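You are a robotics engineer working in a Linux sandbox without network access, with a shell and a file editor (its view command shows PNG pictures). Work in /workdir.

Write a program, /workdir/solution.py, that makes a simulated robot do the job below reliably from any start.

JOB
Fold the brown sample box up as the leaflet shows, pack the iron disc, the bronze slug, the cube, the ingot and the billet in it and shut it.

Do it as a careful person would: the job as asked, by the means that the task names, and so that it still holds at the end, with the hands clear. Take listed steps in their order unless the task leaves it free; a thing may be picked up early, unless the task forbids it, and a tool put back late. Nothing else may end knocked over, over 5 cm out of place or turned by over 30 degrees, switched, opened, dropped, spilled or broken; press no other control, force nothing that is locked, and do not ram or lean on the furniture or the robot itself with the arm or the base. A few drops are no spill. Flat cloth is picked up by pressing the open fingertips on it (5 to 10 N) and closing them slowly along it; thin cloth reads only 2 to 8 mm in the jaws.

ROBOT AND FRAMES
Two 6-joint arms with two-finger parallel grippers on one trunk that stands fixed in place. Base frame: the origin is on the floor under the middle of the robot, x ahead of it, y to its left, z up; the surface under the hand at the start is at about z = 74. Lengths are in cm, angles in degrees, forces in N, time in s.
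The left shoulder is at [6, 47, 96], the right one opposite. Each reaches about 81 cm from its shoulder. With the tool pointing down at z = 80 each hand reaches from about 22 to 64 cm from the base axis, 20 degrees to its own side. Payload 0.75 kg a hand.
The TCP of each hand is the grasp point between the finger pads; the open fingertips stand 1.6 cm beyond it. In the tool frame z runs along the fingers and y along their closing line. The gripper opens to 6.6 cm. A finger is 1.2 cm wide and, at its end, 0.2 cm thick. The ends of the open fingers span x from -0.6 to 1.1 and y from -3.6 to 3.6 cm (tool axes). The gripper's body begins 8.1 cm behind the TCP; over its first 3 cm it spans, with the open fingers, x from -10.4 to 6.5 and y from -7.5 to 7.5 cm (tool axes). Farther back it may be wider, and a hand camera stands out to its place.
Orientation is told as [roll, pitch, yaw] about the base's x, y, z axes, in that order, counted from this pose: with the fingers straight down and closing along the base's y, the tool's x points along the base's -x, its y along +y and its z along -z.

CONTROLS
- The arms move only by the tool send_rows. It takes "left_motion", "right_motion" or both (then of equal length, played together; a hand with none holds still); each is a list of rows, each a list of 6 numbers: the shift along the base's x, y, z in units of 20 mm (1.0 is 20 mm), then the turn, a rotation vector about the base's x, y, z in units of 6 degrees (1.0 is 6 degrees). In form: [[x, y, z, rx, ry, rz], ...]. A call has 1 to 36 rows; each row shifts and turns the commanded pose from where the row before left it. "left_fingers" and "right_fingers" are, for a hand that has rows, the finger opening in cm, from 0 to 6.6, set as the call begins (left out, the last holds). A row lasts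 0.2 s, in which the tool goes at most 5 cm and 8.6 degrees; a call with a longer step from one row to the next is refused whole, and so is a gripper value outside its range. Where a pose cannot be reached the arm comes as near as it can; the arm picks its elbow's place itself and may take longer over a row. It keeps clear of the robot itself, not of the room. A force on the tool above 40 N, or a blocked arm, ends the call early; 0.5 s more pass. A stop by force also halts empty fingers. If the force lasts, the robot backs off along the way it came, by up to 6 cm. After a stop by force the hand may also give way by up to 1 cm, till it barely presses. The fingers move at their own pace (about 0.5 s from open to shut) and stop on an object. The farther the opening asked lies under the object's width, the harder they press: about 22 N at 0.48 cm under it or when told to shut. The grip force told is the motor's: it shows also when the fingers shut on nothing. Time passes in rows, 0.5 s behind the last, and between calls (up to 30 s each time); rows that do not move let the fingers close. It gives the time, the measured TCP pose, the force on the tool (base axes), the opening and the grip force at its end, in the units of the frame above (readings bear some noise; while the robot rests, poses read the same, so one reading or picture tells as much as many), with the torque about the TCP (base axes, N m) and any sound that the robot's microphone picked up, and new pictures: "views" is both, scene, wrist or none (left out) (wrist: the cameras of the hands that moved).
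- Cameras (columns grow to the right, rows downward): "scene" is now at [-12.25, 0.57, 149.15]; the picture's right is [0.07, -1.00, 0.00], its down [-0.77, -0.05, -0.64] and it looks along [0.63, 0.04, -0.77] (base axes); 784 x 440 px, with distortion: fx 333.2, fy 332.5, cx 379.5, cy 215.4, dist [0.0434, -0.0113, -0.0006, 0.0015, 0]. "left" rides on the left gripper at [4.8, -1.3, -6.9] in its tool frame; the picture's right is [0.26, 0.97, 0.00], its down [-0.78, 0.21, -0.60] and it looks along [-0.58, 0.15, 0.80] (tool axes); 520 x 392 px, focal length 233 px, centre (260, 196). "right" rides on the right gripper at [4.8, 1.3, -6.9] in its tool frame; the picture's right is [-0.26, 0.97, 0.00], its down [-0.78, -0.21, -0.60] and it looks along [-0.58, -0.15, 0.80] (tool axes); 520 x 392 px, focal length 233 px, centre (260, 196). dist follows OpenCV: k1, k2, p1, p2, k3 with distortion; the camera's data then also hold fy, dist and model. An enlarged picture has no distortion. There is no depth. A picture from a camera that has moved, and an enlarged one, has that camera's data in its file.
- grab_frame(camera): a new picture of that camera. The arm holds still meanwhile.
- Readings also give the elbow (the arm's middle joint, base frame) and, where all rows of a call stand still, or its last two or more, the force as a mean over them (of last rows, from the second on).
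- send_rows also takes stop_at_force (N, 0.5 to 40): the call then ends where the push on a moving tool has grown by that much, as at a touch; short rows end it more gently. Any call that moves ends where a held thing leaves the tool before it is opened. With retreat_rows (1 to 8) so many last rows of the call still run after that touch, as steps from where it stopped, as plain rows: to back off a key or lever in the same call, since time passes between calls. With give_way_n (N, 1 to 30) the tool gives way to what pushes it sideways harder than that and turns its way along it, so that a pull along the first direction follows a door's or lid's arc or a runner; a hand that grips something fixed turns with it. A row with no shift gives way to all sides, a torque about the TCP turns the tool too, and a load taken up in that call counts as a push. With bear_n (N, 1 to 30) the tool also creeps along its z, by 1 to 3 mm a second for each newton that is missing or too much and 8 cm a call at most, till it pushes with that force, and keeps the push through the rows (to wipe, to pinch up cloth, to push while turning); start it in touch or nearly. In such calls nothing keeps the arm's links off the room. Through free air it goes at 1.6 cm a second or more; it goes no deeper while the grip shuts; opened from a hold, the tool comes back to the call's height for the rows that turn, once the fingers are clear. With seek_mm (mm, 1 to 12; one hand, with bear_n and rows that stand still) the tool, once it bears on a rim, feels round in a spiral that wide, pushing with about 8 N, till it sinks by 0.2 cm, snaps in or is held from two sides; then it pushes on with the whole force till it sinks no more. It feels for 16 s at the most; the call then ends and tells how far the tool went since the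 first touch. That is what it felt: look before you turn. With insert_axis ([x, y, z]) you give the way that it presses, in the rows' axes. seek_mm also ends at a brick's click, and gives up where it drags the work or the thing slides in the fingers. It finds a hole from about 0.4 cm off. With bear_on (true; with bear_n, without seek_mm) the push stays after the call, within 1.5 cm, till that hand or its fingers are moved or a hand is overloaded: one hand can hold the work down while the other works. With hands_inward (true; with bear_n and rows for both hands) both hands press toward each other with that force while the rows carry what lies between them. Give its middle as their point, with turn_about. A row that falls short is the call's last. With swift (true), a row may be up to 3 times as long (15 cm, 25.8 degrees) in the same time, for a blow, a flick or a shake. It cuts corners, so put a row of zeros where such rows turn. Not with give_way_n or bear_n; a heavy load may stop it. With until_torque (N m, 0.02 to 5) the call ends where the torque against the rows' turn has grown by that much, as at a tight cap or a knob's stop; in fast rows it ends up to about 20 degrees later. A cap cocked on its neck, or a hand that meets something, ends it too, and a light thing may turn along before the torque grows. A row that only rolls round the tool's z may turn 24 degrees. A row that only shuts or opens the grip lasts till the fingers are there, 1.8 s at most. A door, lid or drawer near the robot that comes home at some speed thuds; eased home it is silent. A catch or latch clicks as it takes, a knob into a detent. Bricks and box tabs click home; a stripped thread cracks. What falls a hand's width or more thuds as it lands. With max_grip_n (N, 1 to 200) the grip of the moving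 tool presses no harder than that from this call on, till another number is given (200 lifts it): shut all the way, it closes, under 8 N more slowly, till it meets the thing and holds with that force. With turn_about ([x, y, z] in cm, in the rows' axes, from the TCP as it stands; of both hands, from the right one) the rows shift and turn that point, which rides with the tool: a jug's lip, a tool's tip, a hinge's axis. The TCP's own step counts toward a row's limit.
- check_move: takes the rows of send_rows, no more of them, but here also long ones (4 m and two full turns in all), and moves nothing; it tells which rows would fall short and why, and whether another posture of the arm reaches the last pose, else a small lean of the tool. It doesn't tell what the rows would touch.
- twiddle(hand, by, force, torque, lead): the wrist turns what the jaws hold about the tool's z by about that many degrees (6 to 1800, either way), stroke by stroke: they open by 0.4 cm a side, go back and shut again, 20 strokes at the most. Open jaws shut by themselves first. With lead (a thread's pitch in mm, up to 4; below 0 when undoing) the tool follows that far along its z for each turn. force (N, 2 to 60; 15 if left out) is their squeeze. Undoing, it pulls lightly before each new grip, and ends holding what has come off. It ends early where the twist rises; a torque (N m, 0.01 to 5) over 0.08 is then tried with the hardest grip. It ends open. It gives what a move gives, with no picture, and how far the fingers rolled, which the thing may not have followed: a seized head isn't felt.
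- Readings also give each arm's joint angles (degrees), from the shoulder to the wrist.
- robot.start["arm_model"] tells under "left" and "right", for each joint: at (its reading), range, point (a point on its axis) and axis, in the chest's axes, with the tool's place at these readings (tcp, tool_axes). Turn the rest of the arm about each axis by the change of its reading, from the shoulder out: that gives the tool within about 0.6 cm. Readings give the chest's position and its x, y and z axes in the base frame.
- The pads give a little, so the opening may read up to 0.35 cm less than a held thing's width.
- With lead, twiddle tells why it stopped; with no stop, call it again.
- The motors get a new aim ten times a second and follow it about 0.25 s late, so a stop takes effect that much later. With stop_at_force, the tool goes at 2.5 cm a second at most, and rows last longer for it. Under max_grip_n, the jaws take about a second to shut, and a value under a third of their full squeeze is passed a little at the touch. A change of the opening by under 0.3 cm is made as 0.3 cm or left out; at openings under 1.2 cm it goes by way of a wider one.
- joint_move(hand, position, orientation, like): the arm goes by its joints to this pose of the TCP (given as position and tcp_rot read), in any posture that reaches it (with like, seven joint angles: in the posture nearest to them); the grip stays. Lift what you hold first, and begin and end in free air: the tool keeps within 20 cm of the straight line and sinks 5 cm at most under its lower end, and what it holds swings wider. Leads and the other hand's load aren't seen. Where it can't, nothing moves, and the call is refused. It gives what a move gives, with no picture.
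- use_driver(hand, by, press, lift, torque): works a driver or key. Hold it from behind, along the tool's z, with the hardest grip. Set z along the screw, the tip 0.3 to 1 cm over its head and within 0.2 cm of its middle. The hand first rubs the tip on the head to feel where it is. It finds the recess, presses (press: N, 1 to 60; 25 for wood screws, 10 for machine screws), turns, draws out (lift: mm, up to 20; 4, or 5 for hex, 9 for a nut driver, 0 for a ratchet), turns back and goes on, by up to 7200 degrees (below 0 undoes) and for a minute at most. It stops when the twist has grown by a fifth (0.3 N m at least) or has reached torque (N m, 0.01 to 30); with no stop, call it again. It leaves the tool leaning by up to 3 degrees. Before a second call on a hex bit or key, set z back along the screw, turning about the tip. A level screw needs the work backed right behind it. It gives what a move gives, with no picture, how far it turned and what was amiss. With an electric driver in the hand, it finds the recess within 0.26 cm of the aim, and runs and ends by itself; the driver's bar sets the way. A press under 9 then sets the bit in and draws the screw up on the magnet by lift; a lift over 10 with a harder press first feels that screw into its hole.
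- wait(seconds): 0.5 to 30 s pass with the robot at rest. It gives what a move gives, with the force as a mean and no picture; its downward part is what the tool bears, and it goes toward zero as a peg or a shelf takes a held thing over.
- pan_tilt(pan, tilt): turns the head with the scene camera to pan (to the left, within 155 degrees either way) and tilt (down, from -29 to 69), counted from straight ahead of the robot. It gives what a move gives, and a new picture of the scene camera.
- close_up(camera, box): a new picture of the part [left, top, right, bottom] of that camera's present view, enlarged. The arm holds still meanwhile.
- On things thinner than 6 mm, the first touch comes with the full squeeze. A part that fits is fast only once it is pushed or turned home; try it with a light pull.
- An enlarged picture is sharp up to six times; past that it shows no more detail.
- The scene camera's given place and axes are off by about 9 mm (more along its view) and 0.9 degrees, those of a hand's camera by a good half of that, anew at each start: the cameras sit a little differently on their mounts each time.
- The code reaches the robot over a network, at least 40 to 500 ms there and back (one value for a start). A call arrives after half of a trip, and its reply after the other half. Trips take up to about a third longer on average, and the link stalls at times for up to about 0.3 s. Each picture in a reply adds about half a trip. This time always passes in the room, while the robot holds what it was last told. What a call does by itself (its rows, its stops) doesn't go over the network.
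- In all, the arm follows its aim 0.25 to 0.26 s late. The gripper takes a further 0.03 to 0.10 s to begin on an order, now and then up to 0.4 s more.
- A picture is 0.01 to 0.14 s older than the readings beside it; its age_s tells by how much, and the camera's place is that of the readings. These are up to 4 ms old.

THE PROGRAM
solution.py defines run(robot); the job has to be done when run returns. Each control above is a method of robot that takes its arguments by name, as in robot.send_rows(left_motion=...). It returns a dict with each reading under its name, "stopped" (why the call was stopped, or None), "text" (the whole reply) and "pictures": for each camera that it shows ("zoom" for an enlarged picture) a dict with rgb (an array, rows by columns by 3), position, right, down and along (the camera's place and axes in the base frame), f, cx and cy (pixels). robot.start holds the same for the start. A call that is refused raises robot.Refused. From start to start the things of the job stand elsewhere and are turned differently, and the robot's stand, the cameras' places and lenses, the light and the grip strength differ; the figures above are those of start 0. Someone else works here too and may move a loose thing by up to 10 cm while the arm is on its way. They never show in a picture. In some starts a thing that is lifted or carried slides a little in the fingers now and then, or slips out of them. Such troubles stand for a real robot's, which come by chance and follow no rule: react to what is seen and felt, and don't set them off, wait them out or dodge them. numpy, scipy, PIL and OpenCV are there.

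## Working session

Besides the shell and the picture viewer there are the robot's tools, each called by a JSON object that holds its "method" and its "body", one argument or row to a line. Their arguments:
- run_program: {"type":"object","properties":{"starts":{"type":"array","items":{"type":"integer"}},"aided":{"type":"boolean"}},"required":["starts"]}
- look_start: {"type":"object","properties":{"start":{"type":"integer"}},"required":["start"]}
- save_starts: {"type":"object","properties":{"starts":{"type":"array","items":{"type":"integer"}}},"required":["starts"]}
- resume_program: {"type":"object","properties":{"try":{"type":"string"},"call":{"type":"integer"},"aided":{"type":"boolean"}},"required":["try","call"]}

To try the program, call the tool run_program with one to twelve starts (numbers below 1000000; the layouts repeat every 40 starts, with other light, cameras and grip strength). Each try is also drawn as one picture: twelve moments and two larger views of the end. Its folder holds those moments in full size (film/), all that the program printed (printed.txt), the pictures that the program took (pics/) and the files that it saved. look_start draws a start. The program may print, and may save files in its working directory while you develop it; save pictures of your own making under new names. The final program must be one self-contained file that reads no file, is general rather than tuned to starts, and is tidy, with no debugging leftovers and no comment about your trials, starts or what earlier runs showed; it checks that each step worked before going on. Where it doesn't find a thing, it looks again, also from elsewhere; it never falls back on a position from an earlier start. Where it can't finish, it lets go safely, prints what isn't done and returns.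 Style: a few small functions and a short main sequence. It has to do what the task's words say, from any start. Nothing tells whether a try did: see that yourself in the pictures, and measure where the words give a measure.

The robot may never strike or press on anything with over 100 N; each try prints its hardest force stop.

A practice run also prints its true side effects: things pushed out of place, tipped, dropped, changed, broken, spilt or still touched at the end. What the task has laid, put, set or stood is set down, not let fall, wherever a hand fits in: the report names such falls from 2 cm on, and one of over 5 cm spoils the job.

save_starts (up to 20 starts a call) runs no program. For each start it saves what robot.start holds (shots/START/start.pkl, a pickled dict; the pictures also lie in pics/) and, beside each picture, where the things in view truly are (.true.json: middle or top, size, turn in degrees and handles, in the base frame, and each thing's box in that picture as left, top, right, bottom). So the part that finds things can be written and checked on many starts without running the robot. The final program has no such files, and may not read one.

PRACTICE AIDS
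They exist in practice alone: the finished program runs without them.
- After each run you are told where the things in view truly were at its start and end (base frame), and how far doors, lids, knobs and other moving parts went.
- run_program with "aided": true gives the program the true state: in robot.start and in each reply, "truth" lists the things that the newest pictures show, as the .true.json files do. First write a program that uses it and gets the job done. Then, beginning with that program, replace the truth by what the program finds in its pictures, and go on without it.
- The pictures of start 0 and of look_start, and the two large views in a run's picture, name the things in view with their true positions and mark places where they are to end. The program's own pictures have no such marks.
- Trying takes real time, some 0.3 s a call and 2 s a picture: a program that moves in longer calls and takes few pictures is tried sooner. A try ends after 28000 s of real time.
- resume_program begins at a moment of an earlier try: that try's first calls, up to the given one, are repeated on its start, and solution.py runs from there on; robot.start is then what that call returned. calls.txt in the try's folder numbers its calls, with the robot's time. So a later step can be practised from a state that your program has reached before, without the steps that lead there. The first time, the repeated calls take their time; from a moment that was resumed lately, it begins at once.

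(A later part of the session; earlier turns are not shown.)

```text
truly, at the start (base frame, cm): brown sample box middle [42.5, -23.0, 74.1], turned -173.0 degrees; iron disc middle [54.2, 19.8, 75.9], turned 3.0 degrees; brown sample box inside top [42.5, -23.2, 74.3], turned -173.0 degrees; bronze slug middle [47.5, 13.8, 75.9], turned 10.0 degrees; cube middle [56.3, 11.7, 76.0], turned 17.0 degrees; ingot middle [49.7, 5.6, 75.9], turned 24.0 degrees; billet middle [58.5, 3.6, 75.9], turned 31.0 degrees; round robin board middle [52.5, 10.6, 74.5], turned 15.0 degrees; brown sample box right front ear middle [29.9, -13.8, 74.1], turned to -0.0 degrees (shut 90.0, open 0.0); brown sample box inner wall middle [40.6, -7.6, 74.1], turned to 0.0 degrees (shut 90.0, open 0.0); brown sample box right side middle [31.1, -24.4, 74.1], turned to 0.0 degrees (shut 90.0, open 0.0); brown sample box wall top middle [40.9, -10.1, 74.1], turned to -0.0 degrees (shut 90.0, open 0.0); brown sample box front wall middle [41.2, -12.7, 74.1], turned to -0.0 degrees (shut 90.0, open 0.0); brown sample box left front ear middle [52.5, -11.1, 74.1], turned to -0.0 degrees (shut 90.0, open 0.0); brown sample box right back ear middle [32.4, -34.7, 74.1], turned to 0.0 degrees (shut 90.0, open 0.0); brown sample box back wall middle [43.7, -33.4, 74.1], turned to -0.0 degrees (shut 90.0, open 0.0)
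truly, at the end (base frame, cm): brown sample box middle [36.9, -17.9, 74.1], turned -180.0 degrees; brown sample box inside top [36.9, -18.1, 74.3], turned -180.0 degrees; cube middle [37.0, -15.0, 75.3], turned -90.0 degrees; ingot middle [41.6, -15.4, 75.2], turned -90.0 degrees; billet middle [32.4, -15.2, 75.2], turned -91.0 degrees; brown sample box right back ear middle [30.3, -25.8, 76.4], turned to 89.4 degrees (shut 90.0, open 0.0); brown sample box back wall middle [36.9, -26.2, 76.4], turned to 87.4 degrees (shut 90.0, open 0.0); brown sample box right lid wing middle [28.4, -18.4, 76.6], turned to 98.0 degrees (shut 90.0, open 0.0); brown sample box left back ear middle [43.5, -25.7, 76.4], turned to 89.4 degrees (shut 90.0, open 0.0); brown sample box lid middle [36.9, -18.6, 78.3], turned to 94.9 degrees (shut 90.0, open 0.0); brown sample box right side middle [27.8, -17.9, 76.4], turned to 90.3 degrees (shut 90.0, open 0.0); brown sample box left lid wing middle [45.3, -18.3, 76.6], turned to 100.7 degrees (shut 90.0, open 0.0); brown sample box left side middle [46.1, -17.9, 76.4], turned to 89.6 degrees (shut 90.0, open 0.0)
truly, parts that move: brown sample box right front ear turns from 90 (shut) to 0 (open) degrees: -0 at the start, -14.7 to 127.4 on the way, 89.6 at the end; brown sample box inner wall turns from 90 (shut) to 0 (open) degrees: 0 at the start, 0 to 109.2 on the way, 85.5 at the end; brown sample box right side turns from 90 (shut) to 0 (open) degrees: 0 at the start, 0 to 141.5 on the way, 90.3 at the end; brown sample box wall top turns from 90 (shut) to 0 (open) degrees: -0 at the start, -0 to 97.9 on the way, 93.5 at the end; brown sample box front wall turns from 90 (shut) to 0 (open) degrees: -0 at the start, -0 to 90.4 on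 the way, 89.4 at the end; brown sample box left front ear turns from 90 (shut) to 0 (open) degrees: -0 at the start, -9.9 to 127.1 on the way, 89.6 at the end; brown sample box right back ear turns from 90 (shut) to 0 (open) degrees: 0 at the start, -14.7 to 155.7 on the way, 89.4 at the end; brown sample box back wall turns from 90 (shut) to 0 (open) degrees: -0 at the start, -1.4 to 87.4 on the way, 87.4 at the end
#93 retry lay the blank out; #442 retry fold the left wing | real 2432s

start 12: the program ran to its end; ended at 1063 s after 612 calls; force stops 0; side effects: none; picture: runs/097_start12/film.png
truly, at the start (base frame, cm): brown sample box middle [46.3, -18.5, 74.1], turned -169.0 degrees; iron disc middle [41.3, 27.6, 75.9], turned 55.0 degrees; brown sample box inside top [46.3, -18.7, 74.3], turned -169.0 degrees; bronze slug middle [42.0, 18.6, 75.9], turned 62.0 degrees; cube middle [49.0, 24.3, 76.0], turned 69.0 degrees; ingot middle [49.8, 15.3, 75.9], turned 76.0 degrees; billet middle [56.7, 21.0, 75.9], turned 83.0 degrees; round robin board middle [47.5, 20.6, 74.5], turned 67.0 degrees; brown sample box right front ear middle [33.1, -10.2, 74.1], turned to -0.0 degrees (shut 90.0, open 0.0); brown sample box right side middle [35.1, -20.6, 74.1], turned to 0.0 degrees (shut 90.0, open 0.0); brown sample box front wall middle [44.3, -8.3, 74.1], turned to -0.0 degrees (shut 90.0, open 0.0); brown sample box wall top middle [43.9, -5.7, 74.1], turned to -0.0 degrees (shut 90.0, open 0.0); brown sample box inner wall middle [43.4, -3.2, 74.1], turned to 0.0 degrees (shut 90.0, open 0.0); brown sample box right back ear middle [37.1, -30.8, 74.1], turned to 0.0 degrees (shut 90.0, open 0.0); brown sample box left front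 ear middle [55.5, -5.9, 74.1], turned to -0.0 degrees (shut 90.0, open 0.0); brown sample box back wall middle [48.3, -28.7, 74.1], turned to -0.0 degrees (shut 90.0, open 0.0)
truly, at the end (base frame, cm): brown sample box middle [36.7, -18.1, 74.1], turned 180.0 degrees; brown sample box inside top [36.7, -18.3, 74.3], turned 180.0 degrees; brown sample box right back ear middle [30.1, -25.9, 76.4], turned to 89.4 degrees (shut 90.0, open 0.0); brown sample box back wall middle [36.7, -26.4, 76.4], turned to 87.3 degrees (shut 90.0, open 0.0); brown sample box left back ear middle [43.3, -26.0, 76.4], turned to 89.4 degrees (shut 90.0, open 0.0); brown sample box right lid wing middle [28.2, -18.6, 76.6], turned to 96.6 degrees (shut 90.0, open 0.0); brown sample box lid middle [36.7, -18.8, 78.3], turned to 95.0 degrees (shut 90.0, open 0.0); brown sample box right side middle [27.6, -18.1, 76.4], turned to 90.4 degrees (shut 90.0, open 0.0); brown sample box left lid wing middle [45.5, -18.6, 76.6], turned to 87.6 degrees (shut 90.0, open 0.0); brown sample box left side middle [45.9, -18.1, 76.4], turned to 89.6 degrees (shut 90.0, open 0.0)
truly, parts that move: brown sample box right front ear turns from 90 (shut) to 0 (open) degrees: -0 at the start, -12.2 to 128.5 on the way, 89.6 at the end; brown sample box right side turns from 90 (shut) to 0 (open) degrees: 0 at the start, -0.1 to 140.3 on the way, 90.4 at the end; brown sample box front wall turns from 90 (shut) to 0 (open) degrees: -0 at the start, -0 to 90.1 on the way, 89.4 at the end; brown sample box wall top turns from 90 (shut) to 0 (open) degrees: -0 at the start, -0 to 97.8 on the way, 92.9 at the end; brown sample box inner wall turns from 90 (shut) to 0 (open) degrees: 0 at the start, 0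 to 108.5 on the way, 86.2 at the end; brown sample box right back ear turns from 90 (shut) to 0 (open) degrees: 0 at the start, -12.2 to 155.1 on the way, 89.4 at the end; brown sample box left front ear turns from 90 (shut) to 0 (open) degrees: -0 at the start, -11.9 to 127.2 on the way, 89.6 at the end; brown sample box back wall turns from 90 (shut) to 0 (open) degrees: -0 at the start, -1.5 to 90.5 on the way, 87.3 at the end
#147 crease the right side: the ear is not between the fingers; #155 retry crease the right side | real 2242s

start 14: the program ran to its end; ended at 981 s after 636 calls; force stops 0; side effects: none; picture: runs/097_start14/film.png
truly, at the start (base frame, cm): brown sample box middle [50.3, -27.8, 74.1], turned 161.0 degrees; iron disc middle [61.0, 12.4, 75.9], turned -44.0 degrees; brown sample box inside top [50.2, -27.9, 74.3], turned 161.0 degrees; bronze slug middle [52.0, 13.1, 75.9], turned -37.0 degrees; cube middle [56.5, 5.3, 76.0], turned -30.0 degrees; ingot middle [47.5, 6.1, 75.9], turned -23.0 degrees; billet middle [52.0, -1.8, 75.9], turned -16.0 degrees; brown sample box right side middle [39.5, -24.0, 74.1], turned to 0.0 degrees (shut 90.0, open 0.0); brown sample box right back ear middle [36.1, -33.8, 74.1], turned to 0.0 degrees (shut 90.0, open 0.0); brown sample box right front ear middle [43.0, -13.9, 74.1], turned to -0.0 degrees (shut 90.0, open 0.0); brown sample box back wall middle [46.8, -37.6, 74.1], turned to -0.0 degrees (shut 90.0, open 0.0); brown sample box front wall middle [53.7, -17.9, 74.1], turned to -0.0 degrees (shut 90.0, open 0.0); brown sample box wall top middle [54.6, -15.5, 74.1], turned to -0.0 degrees (shut 90.0, open 0.0); brown sample box right lid wing middle [33.6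, -43.8, 74.1], turned to 0.0 degrees (shut 90.0, open 0.0); brown sample box inner wall middle [55.4, -13.1, 74.1], turned to 0.0 degrees (shut 90.0, open 0.0); brown sample box lid middle [43.5, -46.9, 74.1], turned to 0.0 degrees (shut 90.0, open 0.0)
truly, at the end (base frame, cm): brown sample box middle [37.2, -17.7, 74.1], turned -180.0 degrees; brown sample box inside top [37.2, -17.9, 74.3], turned -180.0 degrees; cube middle [37.3, -15.4, 75.3], turned -178.0 degrees; ingot middle [41.6, -14.6, 75.2], turned 92.0 degrees; billet middle [32.7, -14.5, 75.2], turned 90.0 degrees; brown sample box right back ear middle [30.7, -25.6, 76.4], turned to 89.4 degrees (shut 90.0, open 0.0); brown sample box back wall middle [37.3, -26.0, 76.4], turned to 87.4 degrees (shut 90.0, open 0.0); brown sample box left back ear middle [43.9, -25.5, 76.4], turned to 89.4 degrees (shut 90.0, open 0.0); brown sample box right lid wing middle [28.7, -18.3, 76.6], turned to 97.7 degrees (shut 90.0, open 0.0); brown sample box lid middle [37.2, -18.4, 78.3], turned to 95.0 degrees (shut 90.0, open 0.0); brown sample box right side middle [28.1, -17.8, 76.4], turned to 90.3 degrees (shut 90.0, open 0.0); brown sample box left lid wing middle [45.9, -18.2, 76.6], turned to 90.0 degrees (shut 90.0, open 0.0); brown sample box left side middle [46.4, -17.7, 76.4], turned to 89.6 degrees (shut 90.0, open 0.0)
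truly, parts that move: brown sample box right side turns from 90 (shut) to 0 (open) degrees: 0 at the start, 0 to 141.8 on the way, 90.3 at the end; brown sample box right back ear turns from 90 (shut) to 0 (open) degrees: 0 at the start, -15.9 to 155.6 on the way, 89.4 at the end; brown sample box right front ear turns from 90 (shut) to 0 (open) degrees: -0 at the start, -15.9 to 127.7 on the way, 89.6 at the end; brown sample box back wall turns from 90 (shut) to 0 (open) degrees: -0 at the start, -1.4 to 90.6 on the way, 87.4 at the end; brown sample box front wall turns from 90 (shut) to 0 (open) degrees: -0 at the start, -0 to 89.8 on the way, 89.4 at the end; brown sample box wall top turns from 90 (shut) to 0 (open) degrees: -0 at the start, -0 to 97.8 on the way, 93.2 at the end; brown sample box right lid wing turns from 90 (shut) to 0 (open) degrees: 0 at the start, 0 to 172 on the way, 97.7 at the end; brown sample box inner wall turns from 90 (shut) to 0 (open) degrees: 0 at the start, 0 to 108.6 on the way, 85.8 at the end
#158 crease the right side: the ear is not between the fingers; #166 retry crease the right side; #518 pack the bronze slug: stopped in row 6 (left hand): the held thing left the tool; the commanded pose is now th; #526 retry pack the bronze slug | real 2148s

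start 16: the program ran to its end; ended at 1294 s after 643 calls; force stops 0; side effects: none; picture: runs/097_start16/film.png
truly, at the start (base frame, cm): brown sample box middle [40.4, -30.1, 74.1], turned 172.0 degrees; iron disc middle [43.1, -1.9, 75.9], turned 144.0 degrees; brown sample box inside top [40.3, -30.3, 74.3], turned 172.0 degrees; bronze slug middle [52.2, -1.3, 75.9], turned 151.0 degrees; cube middle [46.6, 5.8, 76.0], turned 158.0 degrees; ingot middle [55.6, 6.4, 75.9], turned 165.0 degrees; billet middle [50.0, 13.5, 75.9], turned 172.0 degrees; brown sample box front wall middle [41.9, -19.8, 74.1], turned to -0.0 degrees (shut 90.0, open 0.0); brown sample box wall top middle [42.3, -17.2, 74.1], turned to -0.0 degrees (shut 90.0, open 0.0); brown sample box right front ear middle [30.6, -17.9, 74.1], turned to -0.0 degrees (shut 90.0, open 0.0); round robin board middle [50.3, 4.3, 74.5], turned 156.0 degrees; brown sample box inner wall middle [42.6, -14.7, 74.1], turned to 0.0 degrees (shut 90.0, open 0.0); brown sample box right side middle [29.1, -28.4, 74.1], turned to 0.0 degrees (shut 90.0, open 0.0); brown sample box left front ear middle [53.2, -21.2, 74.1], turned to -0.0 degrees (shut 90.0, open 0.0); brown sample box left side middle [51.7, -31.7, 74.1], turned to 0.0 degrees (shut 90.0, open 0.0); brown sample box back wall middle [38.9, -40.4, 74.1], turned to -0.0 degrees (shut 90.0, open 0.0)
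truly, at the end (base frame, cm): brown sample box middle [37.0, -18.3, 74.1], turned 180.0 degrees; iron disc middle [40.4, -20.6, 75.2], turned 145.0 degrees; brown sample box inside top [37.0, -18.5, 74.3], turned 180.0 degrees; cube middle [37.1, -15.6, 75.3], turned 0.0 degrees; brown sample box right back ear middle [30.4, -26.1, 76.4], turned to 89.4 degrees (shut 90.0, open 0.0); brown sample box back wall middle [37.0, -26.5, 76.4], turned to 87.3 degrees (shut 90.0, open 0.0); brown sample box right lid wing middle [28.5, -18.7, 76.7], turned to 98.3 degrees (shut 90.0, open 0.0); brown sample box left back ear middle [43.6, -26.1, 76.4], turned to 89.4 degrees (shut 90.0, open 0.0); brown sample box lid middle [37.0, -19.0, 78.4], turned to 94.6 degrees (shut 90.0, open 0.0); brown sample box right side middle [27.8, -18.3, 76.4], turned to 90.5 degrees (shut 90.0, open 0.0); brown sample box left lid wing middle [45.7, -18.8, 76.7], turned to 87.6 degrees (shut 90.0, open 0.0); brown sample box left side middle [46.1, -18.3, 76.4], turned to 89.5 degrees (shut 90.0, open 0.0)
truly, parts that move: brown sample box front wall turns from 90 (shut) to 0 (open) degrees: -0 at the start, -0 to 89.9 on the way, 89.4 at the end; brown sample box wall top turns from 90 (shut) to 0 (open) degrees: -0 at the start, -0 to 97.4 on the way, 91.5 at the end; brown sample box right front ear turns from 90 (shut) to 0 (open) degrees: -0 at the start, -13.7 to 127.7 on the way, 89.6 at the end; brown sample box inner wall turns from 90 (shut) to 0 (open) degrees: 0 at the start, 0 to 108.8 on the way, 87.6 at the end; brown sample box right side turns from 90 (shut) to 0 (open) degrees: 0 at the start, -0.1 to 141 on the way, 90.5 at the end; brown sample box left front ear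 turns from 90 (shut) to 0 (open) degrees: -0 at the start, -13.3 to 128.4 on the way, 89.6 at the end; brown sample box left side turns from 90 (shut) to 0 (open) degrees: 0 at the start, -1 to 140.8 on the way, 89.5 at the end; brown sample box back wall turns from 90 (shut) to 0 (open) degrees: -0 at the start, -1.4 to 87.6 on the way, 87.3 at the end
#91 retry lay the blank out; #437 retry fold the left wing; #452 retry fold the left wing | real 2627s

start 17: the program ran to its end; ended at 1198 s after 739 calls; force stops 0; side effects: none; picture: runs/097_start17/film.png
truly, at the start (base frame, cm): brown sample box middle [40.6, -32.4, 74.1], turned -164.0 degrees; iron disc middle [48.8, -5.5, 75.9], turned -132.0 degrees; brown sample box inside top [40.6, -32.6, 74.3], turned -164.0 degrees; bronze slug middle [49.1, 3.5, 75.9], turned -125.0 degrees; cube middle [41.5, -1.3, 76.0], turned -118.0 degrees; ingot middle [41.8, 7.7, 75.9], turned -111.0 degrees; billet middle [34.2, 2.8, 75.9], turned -104.0 degrees; brown sample box back wall middle [43.5, -42.4, 74.1], turned to -0.0 degrees (shut 90.0, open 0.0); brown sample box left side middle [51.6, -29.2, 74.1], turned to 0.0 degrees (shut 90.0, open 0.0); brown sample box left back ear middle [54.4, -39.2, 74.1], turned to 0.0 degrees (shut 90.0, open 0.0); brown sample box right side middle [29.6, -35.6, 74.1], turned to 0.0 degrees (shut 90.0, open 0.0); brown sample box right back ear middle [32.6, -45.6, 74.1], turned to 0.0 degrees (shut 90.0, open 0.0); brown sample box front wall middle [37.7, -22.4, 74.1], turned to -0.0 degrees (shut 90.0, open 0.0); round robin board middle [43.4, 2.2, 74.5], turned -120.0 degrees; brown sample box lid middle [46.3, -51.9, 74.1], turned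 to 0.0 degrees (shut 90.0, open 0.0); brown sample box wall top middle [36.9, -19.9, 74.1], turned to -0.0 degrees (shut 90.0, open 0.0)
truly, at the end (base frame, cm): brown sample box middle [37.7, -17.9, 74.1], turned 180.0 degrees; iron disc middle [40.9, -20.4, 75.2], turned -132.0 degrees; brown sample box inside top [37.7, -18.0, 74.3], turned 180.0 degrees; cube middle [37.9, -15.2, 75.3], turned 90.0 degrees; billet middle [33.5, -15.2, 75.2], turned 90.0 degrees; brown sample box right back ear middle [31.1, -25.7, 76.4], turned to 89.4 degrees (shut 90.0, open 0.0); brown sample box back wall middle [37.7, -26.1, 76.4], turned to 87.4 degrees (shut 90.0, open 0.0); brown sample box right lid wing middle [29.2, -18.4, 76.6], turned to 97.4 degrees (shut 90.0, open 0.0); brown sample box left back ear middle [44.3, -25.7, 76.4], turned to 89.4 degrees (shut 90.0, open 0.0); brown sample box lid middle [37.7, -18.6, 78.3], turned to 95.1 degrees (shut 90.0, open 0.0); brown sample box right side middle [28.5, -17.9, 76.4], turned to 90.1 degrees (shut 90.0, open 0.0); brown sample box left lid wing middle [46.1, -18.4, 76.6], turned to 101.3 degrees (shut 90.0, open 0.0); brown sample box left side middle [46.9, -17.9, 76.4], turned to 89.6 degrees (shut 90.0, open 0.0)
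truly, parts that move: brown sample box back wall turns from 90 (shut) to 0 (open) degrees: -0 at the start, -1.4 to 87.4 on the way, 87.4 at the end; brown sample box left side turns from 90 (shut) to 0 (open) degrees: 0 at the start, -0.8 to 139.7 on the way, 89.6 at the end; brown sample box left back ear turns from 90 (shut) to 0 (open) degrees: 0 at the start, -10.8 to 154.7 on the way, 89.4 at the end; brown sample box right side turns from 90 (shut) to 0 (open) degrees: 0 at the start, -0.2 to 139.5 on the way, 90.1 at the end; brown sample box right back ear turns from 90 (shut) to 0 (open) degrees: 0 at the start, -10.6 to 157.1 on the way, 89.4 at the end; brown sample box front wall turns from 90 (shut) to 0 (open) degrees: -0 at the start, -0 to 90.3 on the way, 89.4 at the end; brown sample box lid turns from 90 (shut) to 0 (open) degrees: 0 at the start, -3.5 to 95.1 on the way, 95.1 at the end; brown sample box wall top turns from 90 (shut) to 0 (open) degrees: -0 at the start, -0 to 97.6 on the way, 93.7 at the end
#91 retry lay the blank out; #294 retry roll the front wall over; #334 retry roll the front wall over; #521 retry fold the left wing; #657 pack the billet: stopped in row 5 (left hand): the held thing left the tool; the commanded pose is now the mea; #665 retry pack the billet; #674 pack the billet: it is not in the fingers; #682 retry pack the billet | real 2555s

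start 19: the program ran to its end; ended at 893 s after 555 calls; force stops 0; side effects: samples tray was pushed out of place; rr slug was dropped, not set down; bronze slug was let fall 6 cm into its place; picture: runs/097_start19/film.png
truly, at the start (base frame, cm): brown sample box middle [43.5, -24.6, 74.1], turned -156.0 degrees; iron disc middle [34.7, 9.7, 75.9], turned 165.0 degrees; brown sample box inside top [43.6, -24.7, 74.3], turned -156.0 degrees; bronze slug middle [42.9, 13.4, 75.9], turned 172.0 degrees; cube middle [35.2, 18.1, 76.0], turned 179.0 degrees; ingot middle [43.4, 21.8, 75.9], turned -174.0 degrees; billet middle [35.7, 26.5, 75.9], turned -167.0 degrees; brown sample box inner wall middle [37.3, -10.3, 74.1], turned to 0.0 degrees (shut 90.0, open 0.0); brown sample box wall top middle [38.3, -12.6, 74.1], turned to -0.0 degrees (shut 90.0, open 0.0); brown sample box front wall middle [39.3, -15.0, 74.1], turned to -0.0 degrees (shut 90.0, open 0.0); brown sample box right front ear middle [28.8, -19.4, 74.1], turned to -0.0 degrees (shut 90.0, open 0.0); round robin board middle [39.2, 17.9, 74.5], turned 177.0 degrees; brown sample box left front ear middle [49.7, -10.2, 74.1], turned to -0.0 degrees (shut 90.0, open 0.0); brown sample box right side middle [33.0, -29.1, 74.1], turned to 0.0 degrees (shut 90.0, open 0.0); brown sample box left side middle [54.0, -20.0, 74.1], turned to 0.0 degrees (shut 90.0, open 0.0); brown sample box back wall middle [47.7, -34.1, 74.1], turned to -0.0 degrees (shut 90.0, open 0.0)
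truly, at the end (base frame, cm): brown sample box middle [36.7, 7.5, 74.1], turned 179.0 degrees; iron disc middle [39.9, 4.8, 75.2], turned 164.0 degrees; brown sample box inside top [36.7, 7.3, 74.3], turned 179.0 degrees; bronze slug middle [38.8, 17.5, 74.9], turned -164.0 degrees; cube middle [36.7, 31.2, 76.0], turned 179.0 degrees; ingot middle [44.9, 35.0, 75.9], turned -174.0 degrees; billet middle [37.1, 39.6, 75.9], turned -167.0 degrees; brown sample box lid flap middle [36.3, -18.4, 85.1], turned to 56.7 degrees (shut 90.0, open 0.0); round robin board middle [40.7, 31.2, 74.5], turned 177.0 degrees; brown sample box right lid wing middle [28.0, -10.8, 81.5], turned to 98.0 degrees (shut 90.0, open 0.0); brown sample box wall top middle [36.9, 15.3, 78.6], turned to 91.1 degrees (shut 90.0, open 0.0); brown sample box right front ear middle [30.6, 15.4, 76.4], turned to 89.6 degrees (shut 90.0, open 0.0); brown sample box front wall middle [36.9, 15.7, 76.4], turned to 89.3 degrees (shut 90.0, open 0.0); brown sample box lid middle [36.4, -11.4, 79.8], turned to -1.3 degrees (shut 90.0, open 0.0); brown sample box inner wall middle [36.8, 15.0, 76.4], turned to 88.0 degrees (shut 90.0, open 0.0)
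truly, parts that move: brown sample box inner wall turns from 90 (shut) to 0 (open) degrees: 0 at the start, 0 to 108.8 on the way, 88 at the end; brown sample box wall top turns from 90 (shut) to 0 (open) degrees: -0 at the start, -0 to 97.5 on the way, 91.1 at the end; brown sample box front wall turns from 90 (shut) to 0 (open) degrees: -0 at the start, -0 to 90 on the way, 89.3 at the end; brown sample box right front ear turns from 90 (shut) to 0 (open) degrees: -0 at the start, -9.2 to 128.9 on the way, 89.6 at the end; brown sample box left front ear turns from 90 (shut) to 0 (open) degrees: -0 at the start, -10.7 to 128.3 on the way, 89.6 at the end; brown sample box right side turns from 90 (shut) to 0 (open) degrees: 0 at the start, 0 to 138.9 on the way, 90.3 at the end; brown sample box left side turns from 90 (shut) to 0 (open) degrees: 0 at the start, -0.8 to 139.6 on the way, 89.3 at the end; brown sample box back wall turns from 90 (shut) to 0 (open) degrees: -0 at the start, -1.4 to 82.9 on the way, 28.6 at the end
#91 retry lay the blank out; #426 retry fold the left wing; #511 pack the bronze slug: stopped in row 9 (left hand): the held thing left the tool; the commanded pose is now th; #519 retry pack the bronze slug; #529 pack the bronze slug: the bronze slug is not to be seen; #537 retry pack the bronze slug; #547 pack the bronze slug: the bronze slug is not to be seen; #555 retry pack the bronze slug; #555 stopped | real 2014s
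```

```bash
cd /workdir; cat dev/lg.py; python3 dev/lg.py 097 2 494 524 -a | cut -c1-190
```

```text
"""lg.py run start [from [to]] [-a]: the log without plain moves (-a: with)"""
import sys,glob,re
a=[x for x in sys.argv[1:] if x[0]!='-']; d=glob.glob(f'/workdir/runs/{int(a[0]):03d}_start{a[1]}')[0]
lo=int(a[2]) if len(a)>2 else 0; hi=int(a[3]) if len(a)>3 else 99999
for l in open(d+'/log.txt'):
    m=re.match(r'#(\d+) (.*)',l)
    if not m or not lo<=int(m[1])<=hi: continue
    t=m[2]
    if '-a' not in sys.argv and (t.startswith('    ') or t.startswith('  marg')): continue
    if '-a' in sys.argv and (' travel ' in t or ' lift ' in t): continue
    if '-s' in sys.argv and t.startswith(('look','sample','board')) and '/' not in t and not re.search(r'mis (\d\d|[5-9])',t): continue
    print(m[1],re.sub(r'\[ ','[',re.sub(r' +',' ',re.sub(r' \d+\.\ds$','',t.strip())))[:150].replace('send ',''))
494 l grip e [-0.1 0.3 -0.2] F [-3. 4. 1.] w 4.88 at [40.3 4.8 76.2]
498 look 37.0 7.0 180.0 d[0.6 -0.02 0.01] rw 105/98! mis 17.0
499 sample iron disc [40.31 4.43 74.29] [0.51 -0.07]
500 look 37.0 7.0 180.0 d[0.6 -0.02 0.03] mis 16.7
500 STEP pack the bronze slug t=804
502 board [44.11 31.34] 126 [0.71 -0.06]
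503 sample bronze slug [42.79 25.43 75. ] [0.59 -0.17]
504 margins l [20. 20. -99. 20. 20. 20. 20. -2. -99. 20. -99. 20.] [-29. 22. 98. -0. 59. -120.]
505 sample bronze slug [42.79 25.43 75. ] [0.59 -0.17]
506 look 37.0 7.0 180.0 d[0.6 -0.02 -0.02] mis 17.2
507 l pack_sample e [-0.1 0. -0.1] F [1. 0. 2.] w 5.37 at [42.7 25.8 80.5]
508 l pack_sample e [-0.1 0.1 -0.1] F [1. -1. 2.] w 5.37 at [42.7 25.8 77. ]
509 l grip e [-0.2 0.1 -0.1] F [-0. 1. 7.] w 3.07 at [42.6 25.8 77. ]
510 SHORT ['left hand out of reach, approached as far as the arm can: row 10 (row 10: joint 6 at its end (1 is at the shoulder); short by 0.5 cm and 4.0 d
510 l pack_sample e [7.1 18.2 4.2] F [-3. 3. -1.] w 3.07 at [40.5 22. 81.6]
511 l pack_sample e [7.2 18.1 4.2] F [-2. 1. 0.] w 3.07 at [40.6 21.9 80.6]
512 l grip e [7.2 18.1 4.1] F [-2. 1. 1.] w 3.96 at [40.6 21.9 80.5]
514 PRINT pack the bronze slug: no free way for the left arm
515 l let_go e [7.5 17.7 5.2] F [0. -0. -3.] w 3.96 at [40.9 21.4 93.6]
516 l grip e [7.5 17.7 5.3] F [1. -1. -2.] w 5.47 at [40.9 21.5 93.7]
517 join l let_go e [0.3 -0.2 2.2] F [-4. 6. -0.] w 5.47 at [33.7 3.5 90.6]
517 PRINT letting go: no free way for the left arm
518 l let_go e [0.3 -0.2 2.2] F [-4. 5. -1.] w 5.47 at [33.7 3.5 90.6]
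519 l grip e [0.2 -0.2 2.2] F [-3. 4. 1.] w 6.57 at [33.6 3.5 90.6]
520 join l let_go e [0.2 -0.2 2.2] F [-3. 4. -0.] w 6.57 at [33.6 3.5 90.6]
520 PRINT letting go: no free way for the left arm
521 look 37.1 7.2 181.4 d[0.7 0.16 1.44] mis 3.2
521 STEP pack the cube t=830
523 board [44.11 31.34] 126 ?
524 sample cube [41.55 34.48 75. ] [0.65 -0.02]
524 margins l [20. -5. 20. 20. 20. 20. -5. 20.] [-57. 34. 69. 0. 75. 32.]
524 PRINT pack the cube: no free way for the left arm
```

```bash
cd /workdir && python3 dev/lg.py 097 19 498 537 -a | cut -c1-190; echo; python3 dev/lg.py 097 10 300 335 | cut -c1-190
```

```text
499 look 37.0 6.9 178.7 d[0.34 -0.63 -0.28] mis 9.0
500 sample iron disc [39.98 4.23 74.29] [0.08 -0.57]
501 look 37.0 6.9 178.7 d[0.33 -0.63 -0.3 ] mis 9.3
501 STEP pack the bronze slug t=838
503 board [41.17 30.51] 177 [0.47 -0.59]
504 sample bronze slug [44.86 25.97 75. ] [0.36 -0.63]
505 margins l [-99. 20. 20. 20. -99. 20. -5. -1. 20. 20. -1. 20.] [-28. 25. 95. -0. 60. -118.]
506 sample bronze slug [44.86 25.97 75. ] [0.36 -0.63]
507 look 37.0 6.9 178.7 d[0.33 -0.62 -0.3 ] mis 9.2
508 l pack_sample e [-0.2 -0. -0.1] F [1. 0. 2.] w 5.39 at [44.7 26.3 80.5]
509 l pack_sample e [-0.2 -0. -0.1] F [-0. -0. 2.] w 5.39 at [44.7 26.3 77. ]
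510 l grip e [-0.2 -0.1 -0.2] F [-0. -1. 5.] w 3.07 at [44.7 26.3 76.9]
511 STOP send_rows stopped in row 9 (left hand): the held thing left the tool; the commanded pose is now the measured one
511 PRINT pack the bronze slug: stopped in row 9 (left hand): the held thing left the tool; the commanded pose is now the measured one
512 l let_go e [-0.1 -0.1 -0. ] F [-0. -1. -0.] w 0.0 at [35.5 13. 81.5]
513 l grip e [-0.1 -0.2 -0. ] F [0. 1. 0.] w 1.5 at [35.5 12.9 81.5]
514 l let_go e [0.2 -0.6 1. ] F [-0. -0. -3.] w 1.5 at [35.9 12.5 87.6]
517 join l let_go e [0.2 -0.4 1. ] F [3. -4. 1.] w 1.5 at [35.8 12.7 93.6]
519 look 37.0 6.9 178.6 d[0.34 -0.65 -0.37] mis 12.9
519 RETRY pack the bronze slug
521 board [41.18 30.53] 177 [0.48 -0.67]
523 sample bronze slug [39.06 16.81 74. ] [0.26 -0.69]
524 margins l [9. 20. -99. 20. -5. 20.] [-35. 22. 105. -24. 44. 72.]
529 PRINT pack the bronze slug: the bronze slug is not to be seen
530 l let_go e [0. -0.1 0. ] F [-4. 2. 1.] w 1.5 at [39.1 16.9 85.1]
531 l grip e [0. -0.2 -0. ] F [-2. 2. 1.] w 3.0 at [39.1 16.9 85.1]
532 l let_go e [0.1 -0. 0.1] F [-1. 0. -3.] w 3.0 at [39.2 18.4 90. ]
535 join l let_go e [0.1 0.1 0.2] F [0. -1. -3.] w 3.0 at [39.1 18.5 96. ]
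537 look 37.1 7.0 179.5 d[0.37 -0.54 0.46] mis 5.6
537 RETRY pack the bronze slug

300 look 42.4 -6.7 179.8 d[-0.11 0.16 -0.16] mis 0.0
300 STEP fold the left back ear in t=534
301 look 42.4 -6.7 179.9 d[-0.13 0.17 -0.1 ] mis 0.0
303 look 42.4 -6.7 179.8 d[-0.09 0.16 -0.23] wt 90/84 iw 90/95 mis 0.0
308 look 40.4 3.8 179.8 d[-0.11 0.12 -0.19] mis 0.0
311 look 39.9 4.7 178.8 d[-0.2 0.02 -0.21] mis 0.0
312 look 39.9 4.7 178.8 d[-0.2 0.01 -0.24] mis 0.0
314 look 39.9 4.7 178.7 d[-0.2 0.02 -0.25] mis 0.0
320 look 39.9 4.8 178.8 d[-0.09 0.14 -0.24] ls 91/89 lbe 97/96 mis 0.0
320 STEP fold the right back ear in t=574
321 look 39.9 4.8 178.8 d[-0.1 0.14 -0.24] mis 0.0
321 PRINT fold the right back ear in: out of the right arm's reach
329 look 39.8 5.0 178.9 d[-0.22 0.1 -0.05] rs 90/? rbe -2/? mis 0.0
329 RETRY fold the right back ear in
330 look 39.8 5.0 178.9 d[-0.22 0.1 -0.05] mis 0.0
332 look 39.8 5.0 178.9 d[-0.22 0.1 -0.05] mis 0.0
335 look 39.8 4.9 179.0 d[-0.18 0.12 -0.05] mis 0.0
335 PRINT fold the right back ear in: out of the right arm's reach
```

```bash
cd /workdir && for s in 4 7 17 12; do echo "== $s"; a=$(grep -n "STEP roll" runs/097_start$s/log.txt | sed 's/.*#\([0-9]*\) .*/\1/'); python3 dev/lg.py 097 $s $((a-1)) $((a+44)) -a | grep -v "margins\|brace\| land " | cut -c1-130; done 2>&1 | head -150
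```

```text
== 4
236 look 42.0 -6.7 178.9 d[0.38 0.26 -0.1 ] fw 12/? mis 0.4
236 STEP roll the front wall over t=356
237 look 42.0 -6.7 178.9 d[0.37 0.27 -0.1 ] mis 0.3
239 look 42.0 -6.7 178.9 d[0.37 0.26 -0.11] mis 12.3
244 look 41.8 -6.7 179.1 d[0.33 0.25 0.07] fw 12/17 rs 80/87! mis 0.6
246 look 41.8 -6.6 179.1 d[0.34 0.27 0.11] mis 1.2
247 l roll_over e [-0.2 -0. -0.1] F [1. 0. 2.] w 0.0 at [42.3 13. 78.3]
248 l roll_over e [0.2 0.4 0.1] F [-3. 7. 2.] w 0.0 at [42.6 4.7 83. ]
249 l roll_over e [-0.4 0.3 -0.5] F [-6. 6. 4.] w 5.02 at [41.9 1.5 76.6]
250 l latch e [-0.4 -0.1 -0.1] F [-8. 6. 1.] w 5.02 at [41.9 0.9 77. ]
251 l grip e [-0.5 -0.3 -0.1] F [-7. 5. 1.] w 2.86 at [41.8 0.7 77. ]
252 l latch e [-0.2 -0. -0. ] F [2. -2. 14.] w 2.75 at [42.1 0.4 75.9]
253 l latch e [-0.2 -0. -0.1] F [5. -6. 8.] w 2.75 at [42.1 0.4 75.9]
254 l grip e [-0.2 0.1 -0.1] F [4. -2. 9.] w 2.23 at [42.1 0.5 75.9]
255 l latch e [-0.1 0.6 -0.2] F [-5. 2. 10.] w 0.81 at [42.2 1.2 75.9]
256 l latch e [0.2 0.2 -0.2] F [-1. 1. -2.] w 1.51 at [42.6 1.2 75.9]
257 l latch e [0.1 0.2 -0.2] F [5. -6. -2.] w 1.51 at [42.4 1.3 77. ]
258 l latch e [0. 0.3 -0.2] F [5. -17. 8.] w 0.83 at [42.3 1.4 77. ]
259 l latch e [0. 0.3 0.4] F [4. -14. 24.] w 0.83 at [42.3 1.4 77. ]
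260 l latch e [0. 0.3 -0. ] F [9. -12. 6.] w 0.83 at [42.3 1.4 77. ]
261 l grip e [-0.2 0.5 -0.3] F [4. -6. 0.] w 5.0 at [42.1 1.7 76.7]
264 l latch e [-0.1 0.1 -0.1] F [6. -5. -2.] w 0.0 at [42.2 0.8 82.3]
265 l latch e [-0. 0. 0.2] F [2. -1. 4.] w 0.0 at [42.3 0.7 79.6]
266 l latch e [-0. 0. 0.3] F [5. -6. 19.] w 0.0 at [42.3 0.7 79.5]
269 r roll_over e [-0.1 -0. 0.1] F [-2. -2. 8.] w 3.76 at [34.4 -12.1 76.1]
270 r grip e [-0.2 0.1 0.2] F [-3. 1. 8.] w 6.55 at [34.3 -12. 76.1]
275 look 43.3 -6.5 178.7 d[0.56 0.28 -1.27] fw 53/? wt 51/? iw 89/? mis 8.4
275 RETRY roll the front wall over
276 look 43.3 -6.5 178.7 d[0.56 0.28 -1.26] mis 9.3
278 look 43.3 -6.5 178.8 d[0.56 0.28 -1.25] iw 89/61! rfe 74/83! ls 79/84 lfe 72/83! mis 7.1
== 7
233 look 42.1 -7.1 178.8 d[0.5 -0.2 -1.24] fw 10/? mis 1.4
233 STEP roll the front wall over t=400
234 look 42.1 -7.1 178.8 d[0.5 -0.2 -1.2] mis 1.4
236 look 42.1 -7.1 178.8 d[0.5 -0.2 -1.2] fw 10/17! mis 13.2
241 look 41.8 -7.1 179.3 d[0.3 -0.22 -0.69] rs 79/88! mis 2.7
243 look 41.8 -7.1 179.3 d[0.31 -0.2 -0.67] mis 2.9
244 l roll_over e [-0.1 -0. -0.1] F [2. -0. 2.] w 0.0 at [42.3 12.5 78.4]
245 l roll_over e [0.3 0.3 0.1] F [-4. 8. 3.] w 0.0 at [42.5 4.2 83. ]
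246 l roll_over e [-0.4 0.1 -0.3] F [-5. 6. 4.] w 5.08 at [41.8 0.8 76.8]
247 l latch e [-0.3 -0.3 0.2] F [-6. 4. 2.] w 5.07 at [41.9 0.2 77.3]
248 l grip e [-0.3 -0.5 0.1] F [2. -6. 4.] w 2.81 at [41.9 0.1 77.2]
249 l latch e [-0.3 -0. 0. ] F [-6. 6. 10.] w 2.75 at [41.9 -0.1 75.9]
250 l latch e [-0.3 -0. -0.1] F [1. -2. 2.] w 2.79 at [41.9 -0.1 75.9]
251 l grip e [0.2 0.5 -0.1] F [0. 2. 5.] w 0.82 at [42.4 0.4 75.9]
252 l latch e [-0. 0.1 -0.2] F [7. -13. -3.] w 1.55 at [42.3 0.6 75.9]
253 l latch e [-0.3 0.2 -0.5] F [-1. -1. -4.] w 1.55 at [42. 0.8 76.7]
254 l latch e [-0.3 0.1 -0.4] F [-3. -9. 3.] w 0.82 at [41.9 0.7 76.8]
255 l latch e [-0.3 0.1 0.2] F [-5. -4. 19.] w 0.82 at [41.9 0.7 76.8]
256 l latch e [-0.3 0.1 -0.2] F [-6. 6. -0.] w 0.82 at [41.9 0.7 76.8]
257 l grip e [-0. 0.3 -0.2] F [1. -1. 0.] w 5.0 at [42.2 1. 76.8]
260 l latch e [0. 0.1 -0.1] F [6. -6. -1.] w 0.0 at [42.3 0.3 82.3]
261 l latch e [0.1 0.1 0.3] F [-1. 1. 6.] w 0.0 at [42.3 0.3 79.7]
262 l latch e [0.1 0.1 0.5] F [2. -3. 23.] w 0.0 at [42.3 0.3 79.7]
265 r roll_over e [-0. -0.1 0.2] F [-2. -1. 8.] w 3.71 at [34.6 -12.5 76.1]
266 r grip e [-0. 0. 0.2] F [-0. -1. 1.] w 6.6 at [34.6 -12.4 76.2]
271 look 42.1 -7.2 179.6 d[-0.26 -0.27 0.64] fw 57/? wt 12/? iw 88/? mis 7.6
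271 RETRY roll the front wall over
272 look 42.1 -7.2 179.7 d[-0.26 -0.28 0.69] mis 8.8
274 look 42.2 -7.2 179.6 d[-0.21 -0.25 0.59] fw 57/52 wt 12/53! iw 88/61! rs 79/84 rfe 75/83! mis 17.9
== 17
256 look 41.9 -7.0 178.6 d[-0.22 -0.01 -0.44] fw 11/? mis 0.6
256 STEP roll the front wall over t=403
257 look 41.9 -7.0 178.5 d[-0.22 -0.01 -0.47] mis 0.6
259 look 41.9 -7.0 178.5 d[-0.21 -0.01 -0.47] fw 11/17 mis 11.4
264 look 41.5 -7.0 179.0 d[-0.45 0. 0.03] rs 78/88! mis 2.1
266 look 41.6 -7.0 179.0 d[-0.43 -0.09 0.04] mis 2.4
267 l roll_over e [-0.1 -0. -0. ] F [2. -0. 2.] w 0.0 at [42.2 12.6 78.5]
268 l roll_over e [0.3 0.3 0.2] F [-5. 7. 3.] w 0.0 at [42.4 4.2 83.1]
269 l roll_over e [-0.3 0.1 -0.2] F [-6. 5. 4.] w 5.07 at [41.7 1. 76.9]
270 l latch e [-0.2 -0.3 0.2] F [-7. 7. 3.] w 5.07 at [41.9 0.4 77.3]
271 l grip e [-0.1 -0.5 0.2] F [1. -4. 3.] w 2.82 at [41.9 0.2 77.3]
272 l latch e [-0.2 -0.1 -0.1] F [-0. 0. 13.] w 2.73 at [41.9 0. 75.8]
273 l latch e [-0.2 -0. -0.2] F [-2. 2. 1.] w 2.79 at [41.9 0. 75.8]
274 l grip e [0.3 0.5 -0.2] F [-2. 7. 4.] w 0.81 at [42.3 0.6 75.8]
275 l latch e [0.1 0.1 -0.2] F [8. -10. -2.] w 1.53 at [42.2 0.8 75.9]
276 l latch e [0.1 0.2 -0.2] F [3. -6. -2.] w 1.53 at [42.1 0.8 77. ]
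277 l latch e [0. 0.1 -0.3] F [4. -15. 8.] w 0.81 at [42.1 0.9 76.9]
278 l latch e [0. 0.1 0.3] F [-6. -3. 19.] w 0.81 at [42.1 0.9 76.9]
279 l latch e [0. 0.1 -0.1] F [0. -0. 0.] w 0.81 at [42.1 0.9 76.9]
280 l grip e [-0. 0.2 -0.1] F [-0. 0. 0.] w 5.01 at [42. 1. 76.9]
283 l latch e [0.1 0.1 -0.3] F [6. -5. -3.] w 0.0 at [42.2 0.4 82.1]
284 l latch e [0.1 0. 0.2] F [1. 1. 7.] w 0.0 at [42.2 0.4 79.6]
285 l latch e [0.1 0. 0.3] F [2. -2. 20.] w 0.0 at [42.2 0.4 79.5]
288 r roll_over e [-0. -0.1 0.1] F [-2. -3. 10.] w 3.78 at [34.3 -12.5 76.1]
289 r grip e [-0.1 0. 0.1] F [-5. -1. 9.] w 6.54 at [34.2 -12.3 76.1]
294 look 42.4 -7.0 179.0 d[-1.05 -0.12 0.99] fw 50/? wt 36/? iw 69/? mis 6.2
294 RETRY roll the front wall over
295 look 43.5 -7.1 177.7 d[-0. -0.15 -0.31] mis 19.0
297 look 43.5 -7.0 177.7 d[-0. -0.15 -0.34] wt 36/52! iw 69/61! rs 78/84 rfe 75/83! mis 26.7
299 look 43.5 -7.0 177.7 d[0. -0.15 -0.29] mis 26.5
== 12
263 look 42.2 -7.0 179.3 d[0.54 -0.01 -0.74] fw 10/? mis 0.8
263 STEP roll the front wall over t=432
264 look 42.2 -7.0 179.3 d[0.54 -0.01 -0.74] mis 1.0
266 look 42.2 -7.0 179.3 d[0.55 -0.01 -0.73] fw 10/17! mis 9.5
271 look 42.0 -7.0 179.7 d[0.35 -0.03 -0.28] rs 79/88! mis 2.0
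273 look 42.0 -7.0 179.8 d[0.31 -0.03 -0.17] mis 2.6
274 l roll_over e [-0.1 0. -0. ] F [2. -1. 2.] w 0.0 at [42.3 12.6 78.5]
275 l roll_over e [0.3 0.3 0.1] F [-2. 6. 3.] w 0.0 at [42.7 4.2 83. ]
276 l roll_over e [-0.4 0.1 -0.4] F [-6. 6. 4.] w 5.02 at [41.9 0.9 76.7]
277 l latch e [-0.3 -0.3 -0. ] F [-6. 8. 3.] w 4.98 at [42. 0.3 77.1]
278 l grip e [-0.4 -0.5 -0. ] F [-2. -1. 4.] w 2.84 at [42. 0.1 77.1]
279 l latch e [-0.2 -0.1 -0.1] F [-8. 7. 10.] w 2.84 at [42.2 -0.1 75.8]
280 l latch e [-0.2 -0.1 -0.2] F [2. -2. 3.] w 2.84 at [42.2 -0.1 75.8]
281 l grip e [-0.2 0. -0.1] F [5. -7. 7.] w 2.34 at [42.2 0.1 75.9]
282 l latch e [-0.1 -0.1 -0.3] F [3. -14. 6.] w 2.21 at [42.2 0.1 75.8]
283 l latch e [-0.1 0.3 -0.2] F [-2. -10. 9.] w 0.86 at [42.3 0.9 75.9]
284 l latch e [0.1 0.4 -0.2] F [4. -6. 3.] w 1.52 at [42.5 1. 75.9]
285 l latch e [-0. 0.4 -0.4] F [2. -4. -3.] w 1.55 at [42.4 1. 76.8]
286 HEARD : click, click
286 l latch e [-0.1 0.3 -0.3] F [-6. -4. 5.] w 0.86 at [42.3 1. 76.9]
287 l latch e [-0.1 0.2 0.2] F [1. -10. 22.] w 0.86 at [42.3 1. 76.8]
288 l latch e [-0.1 0.2 -0.2] F [-5. 7. -1.] w 0.86 at [42.3 1. 76.8]
289 l grip e [-0.1 0.2 -0.2] F [3. -3. 0.] w 4.98 at [42.3 1. 76.8]
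292 l latch e [0. 0.1 -0.3] F [6. -5. -3.] w 0.0 at [42.4 0.4 82.1]
293 l latch e [0.1 0.1 0.1] F [-0. 1. 4.] w 0.0 at [42.4 0.4 79.5]
294 l latch e [0.1 0.1 0.2] F [7. -8. 20.] w 0.0 at [42.5 0.4 79.4]
297 r roll_over e [-0.1 0. 0.1] F [-2. -2. 8.] w 3.76 at [34.7 -12.4 76.1]
298 r grip e [-0.1 0.2 0.2] F [1. 2. -0.] w 6.6 at [34.7 -12.2 76.1]
303 look 42.8 -6.9 179.8 d[0.27 0.03 -0.17] mis 0.0
303 STEP fold the left back ear in t=506
304 look 42.8 -6.9 179.8 d[0.26 0.04 -0.2 ] mis 0.0
306 look 42.8 -6.9 179.7 d[0.3 0.04 -0.29] mis 0.0
```

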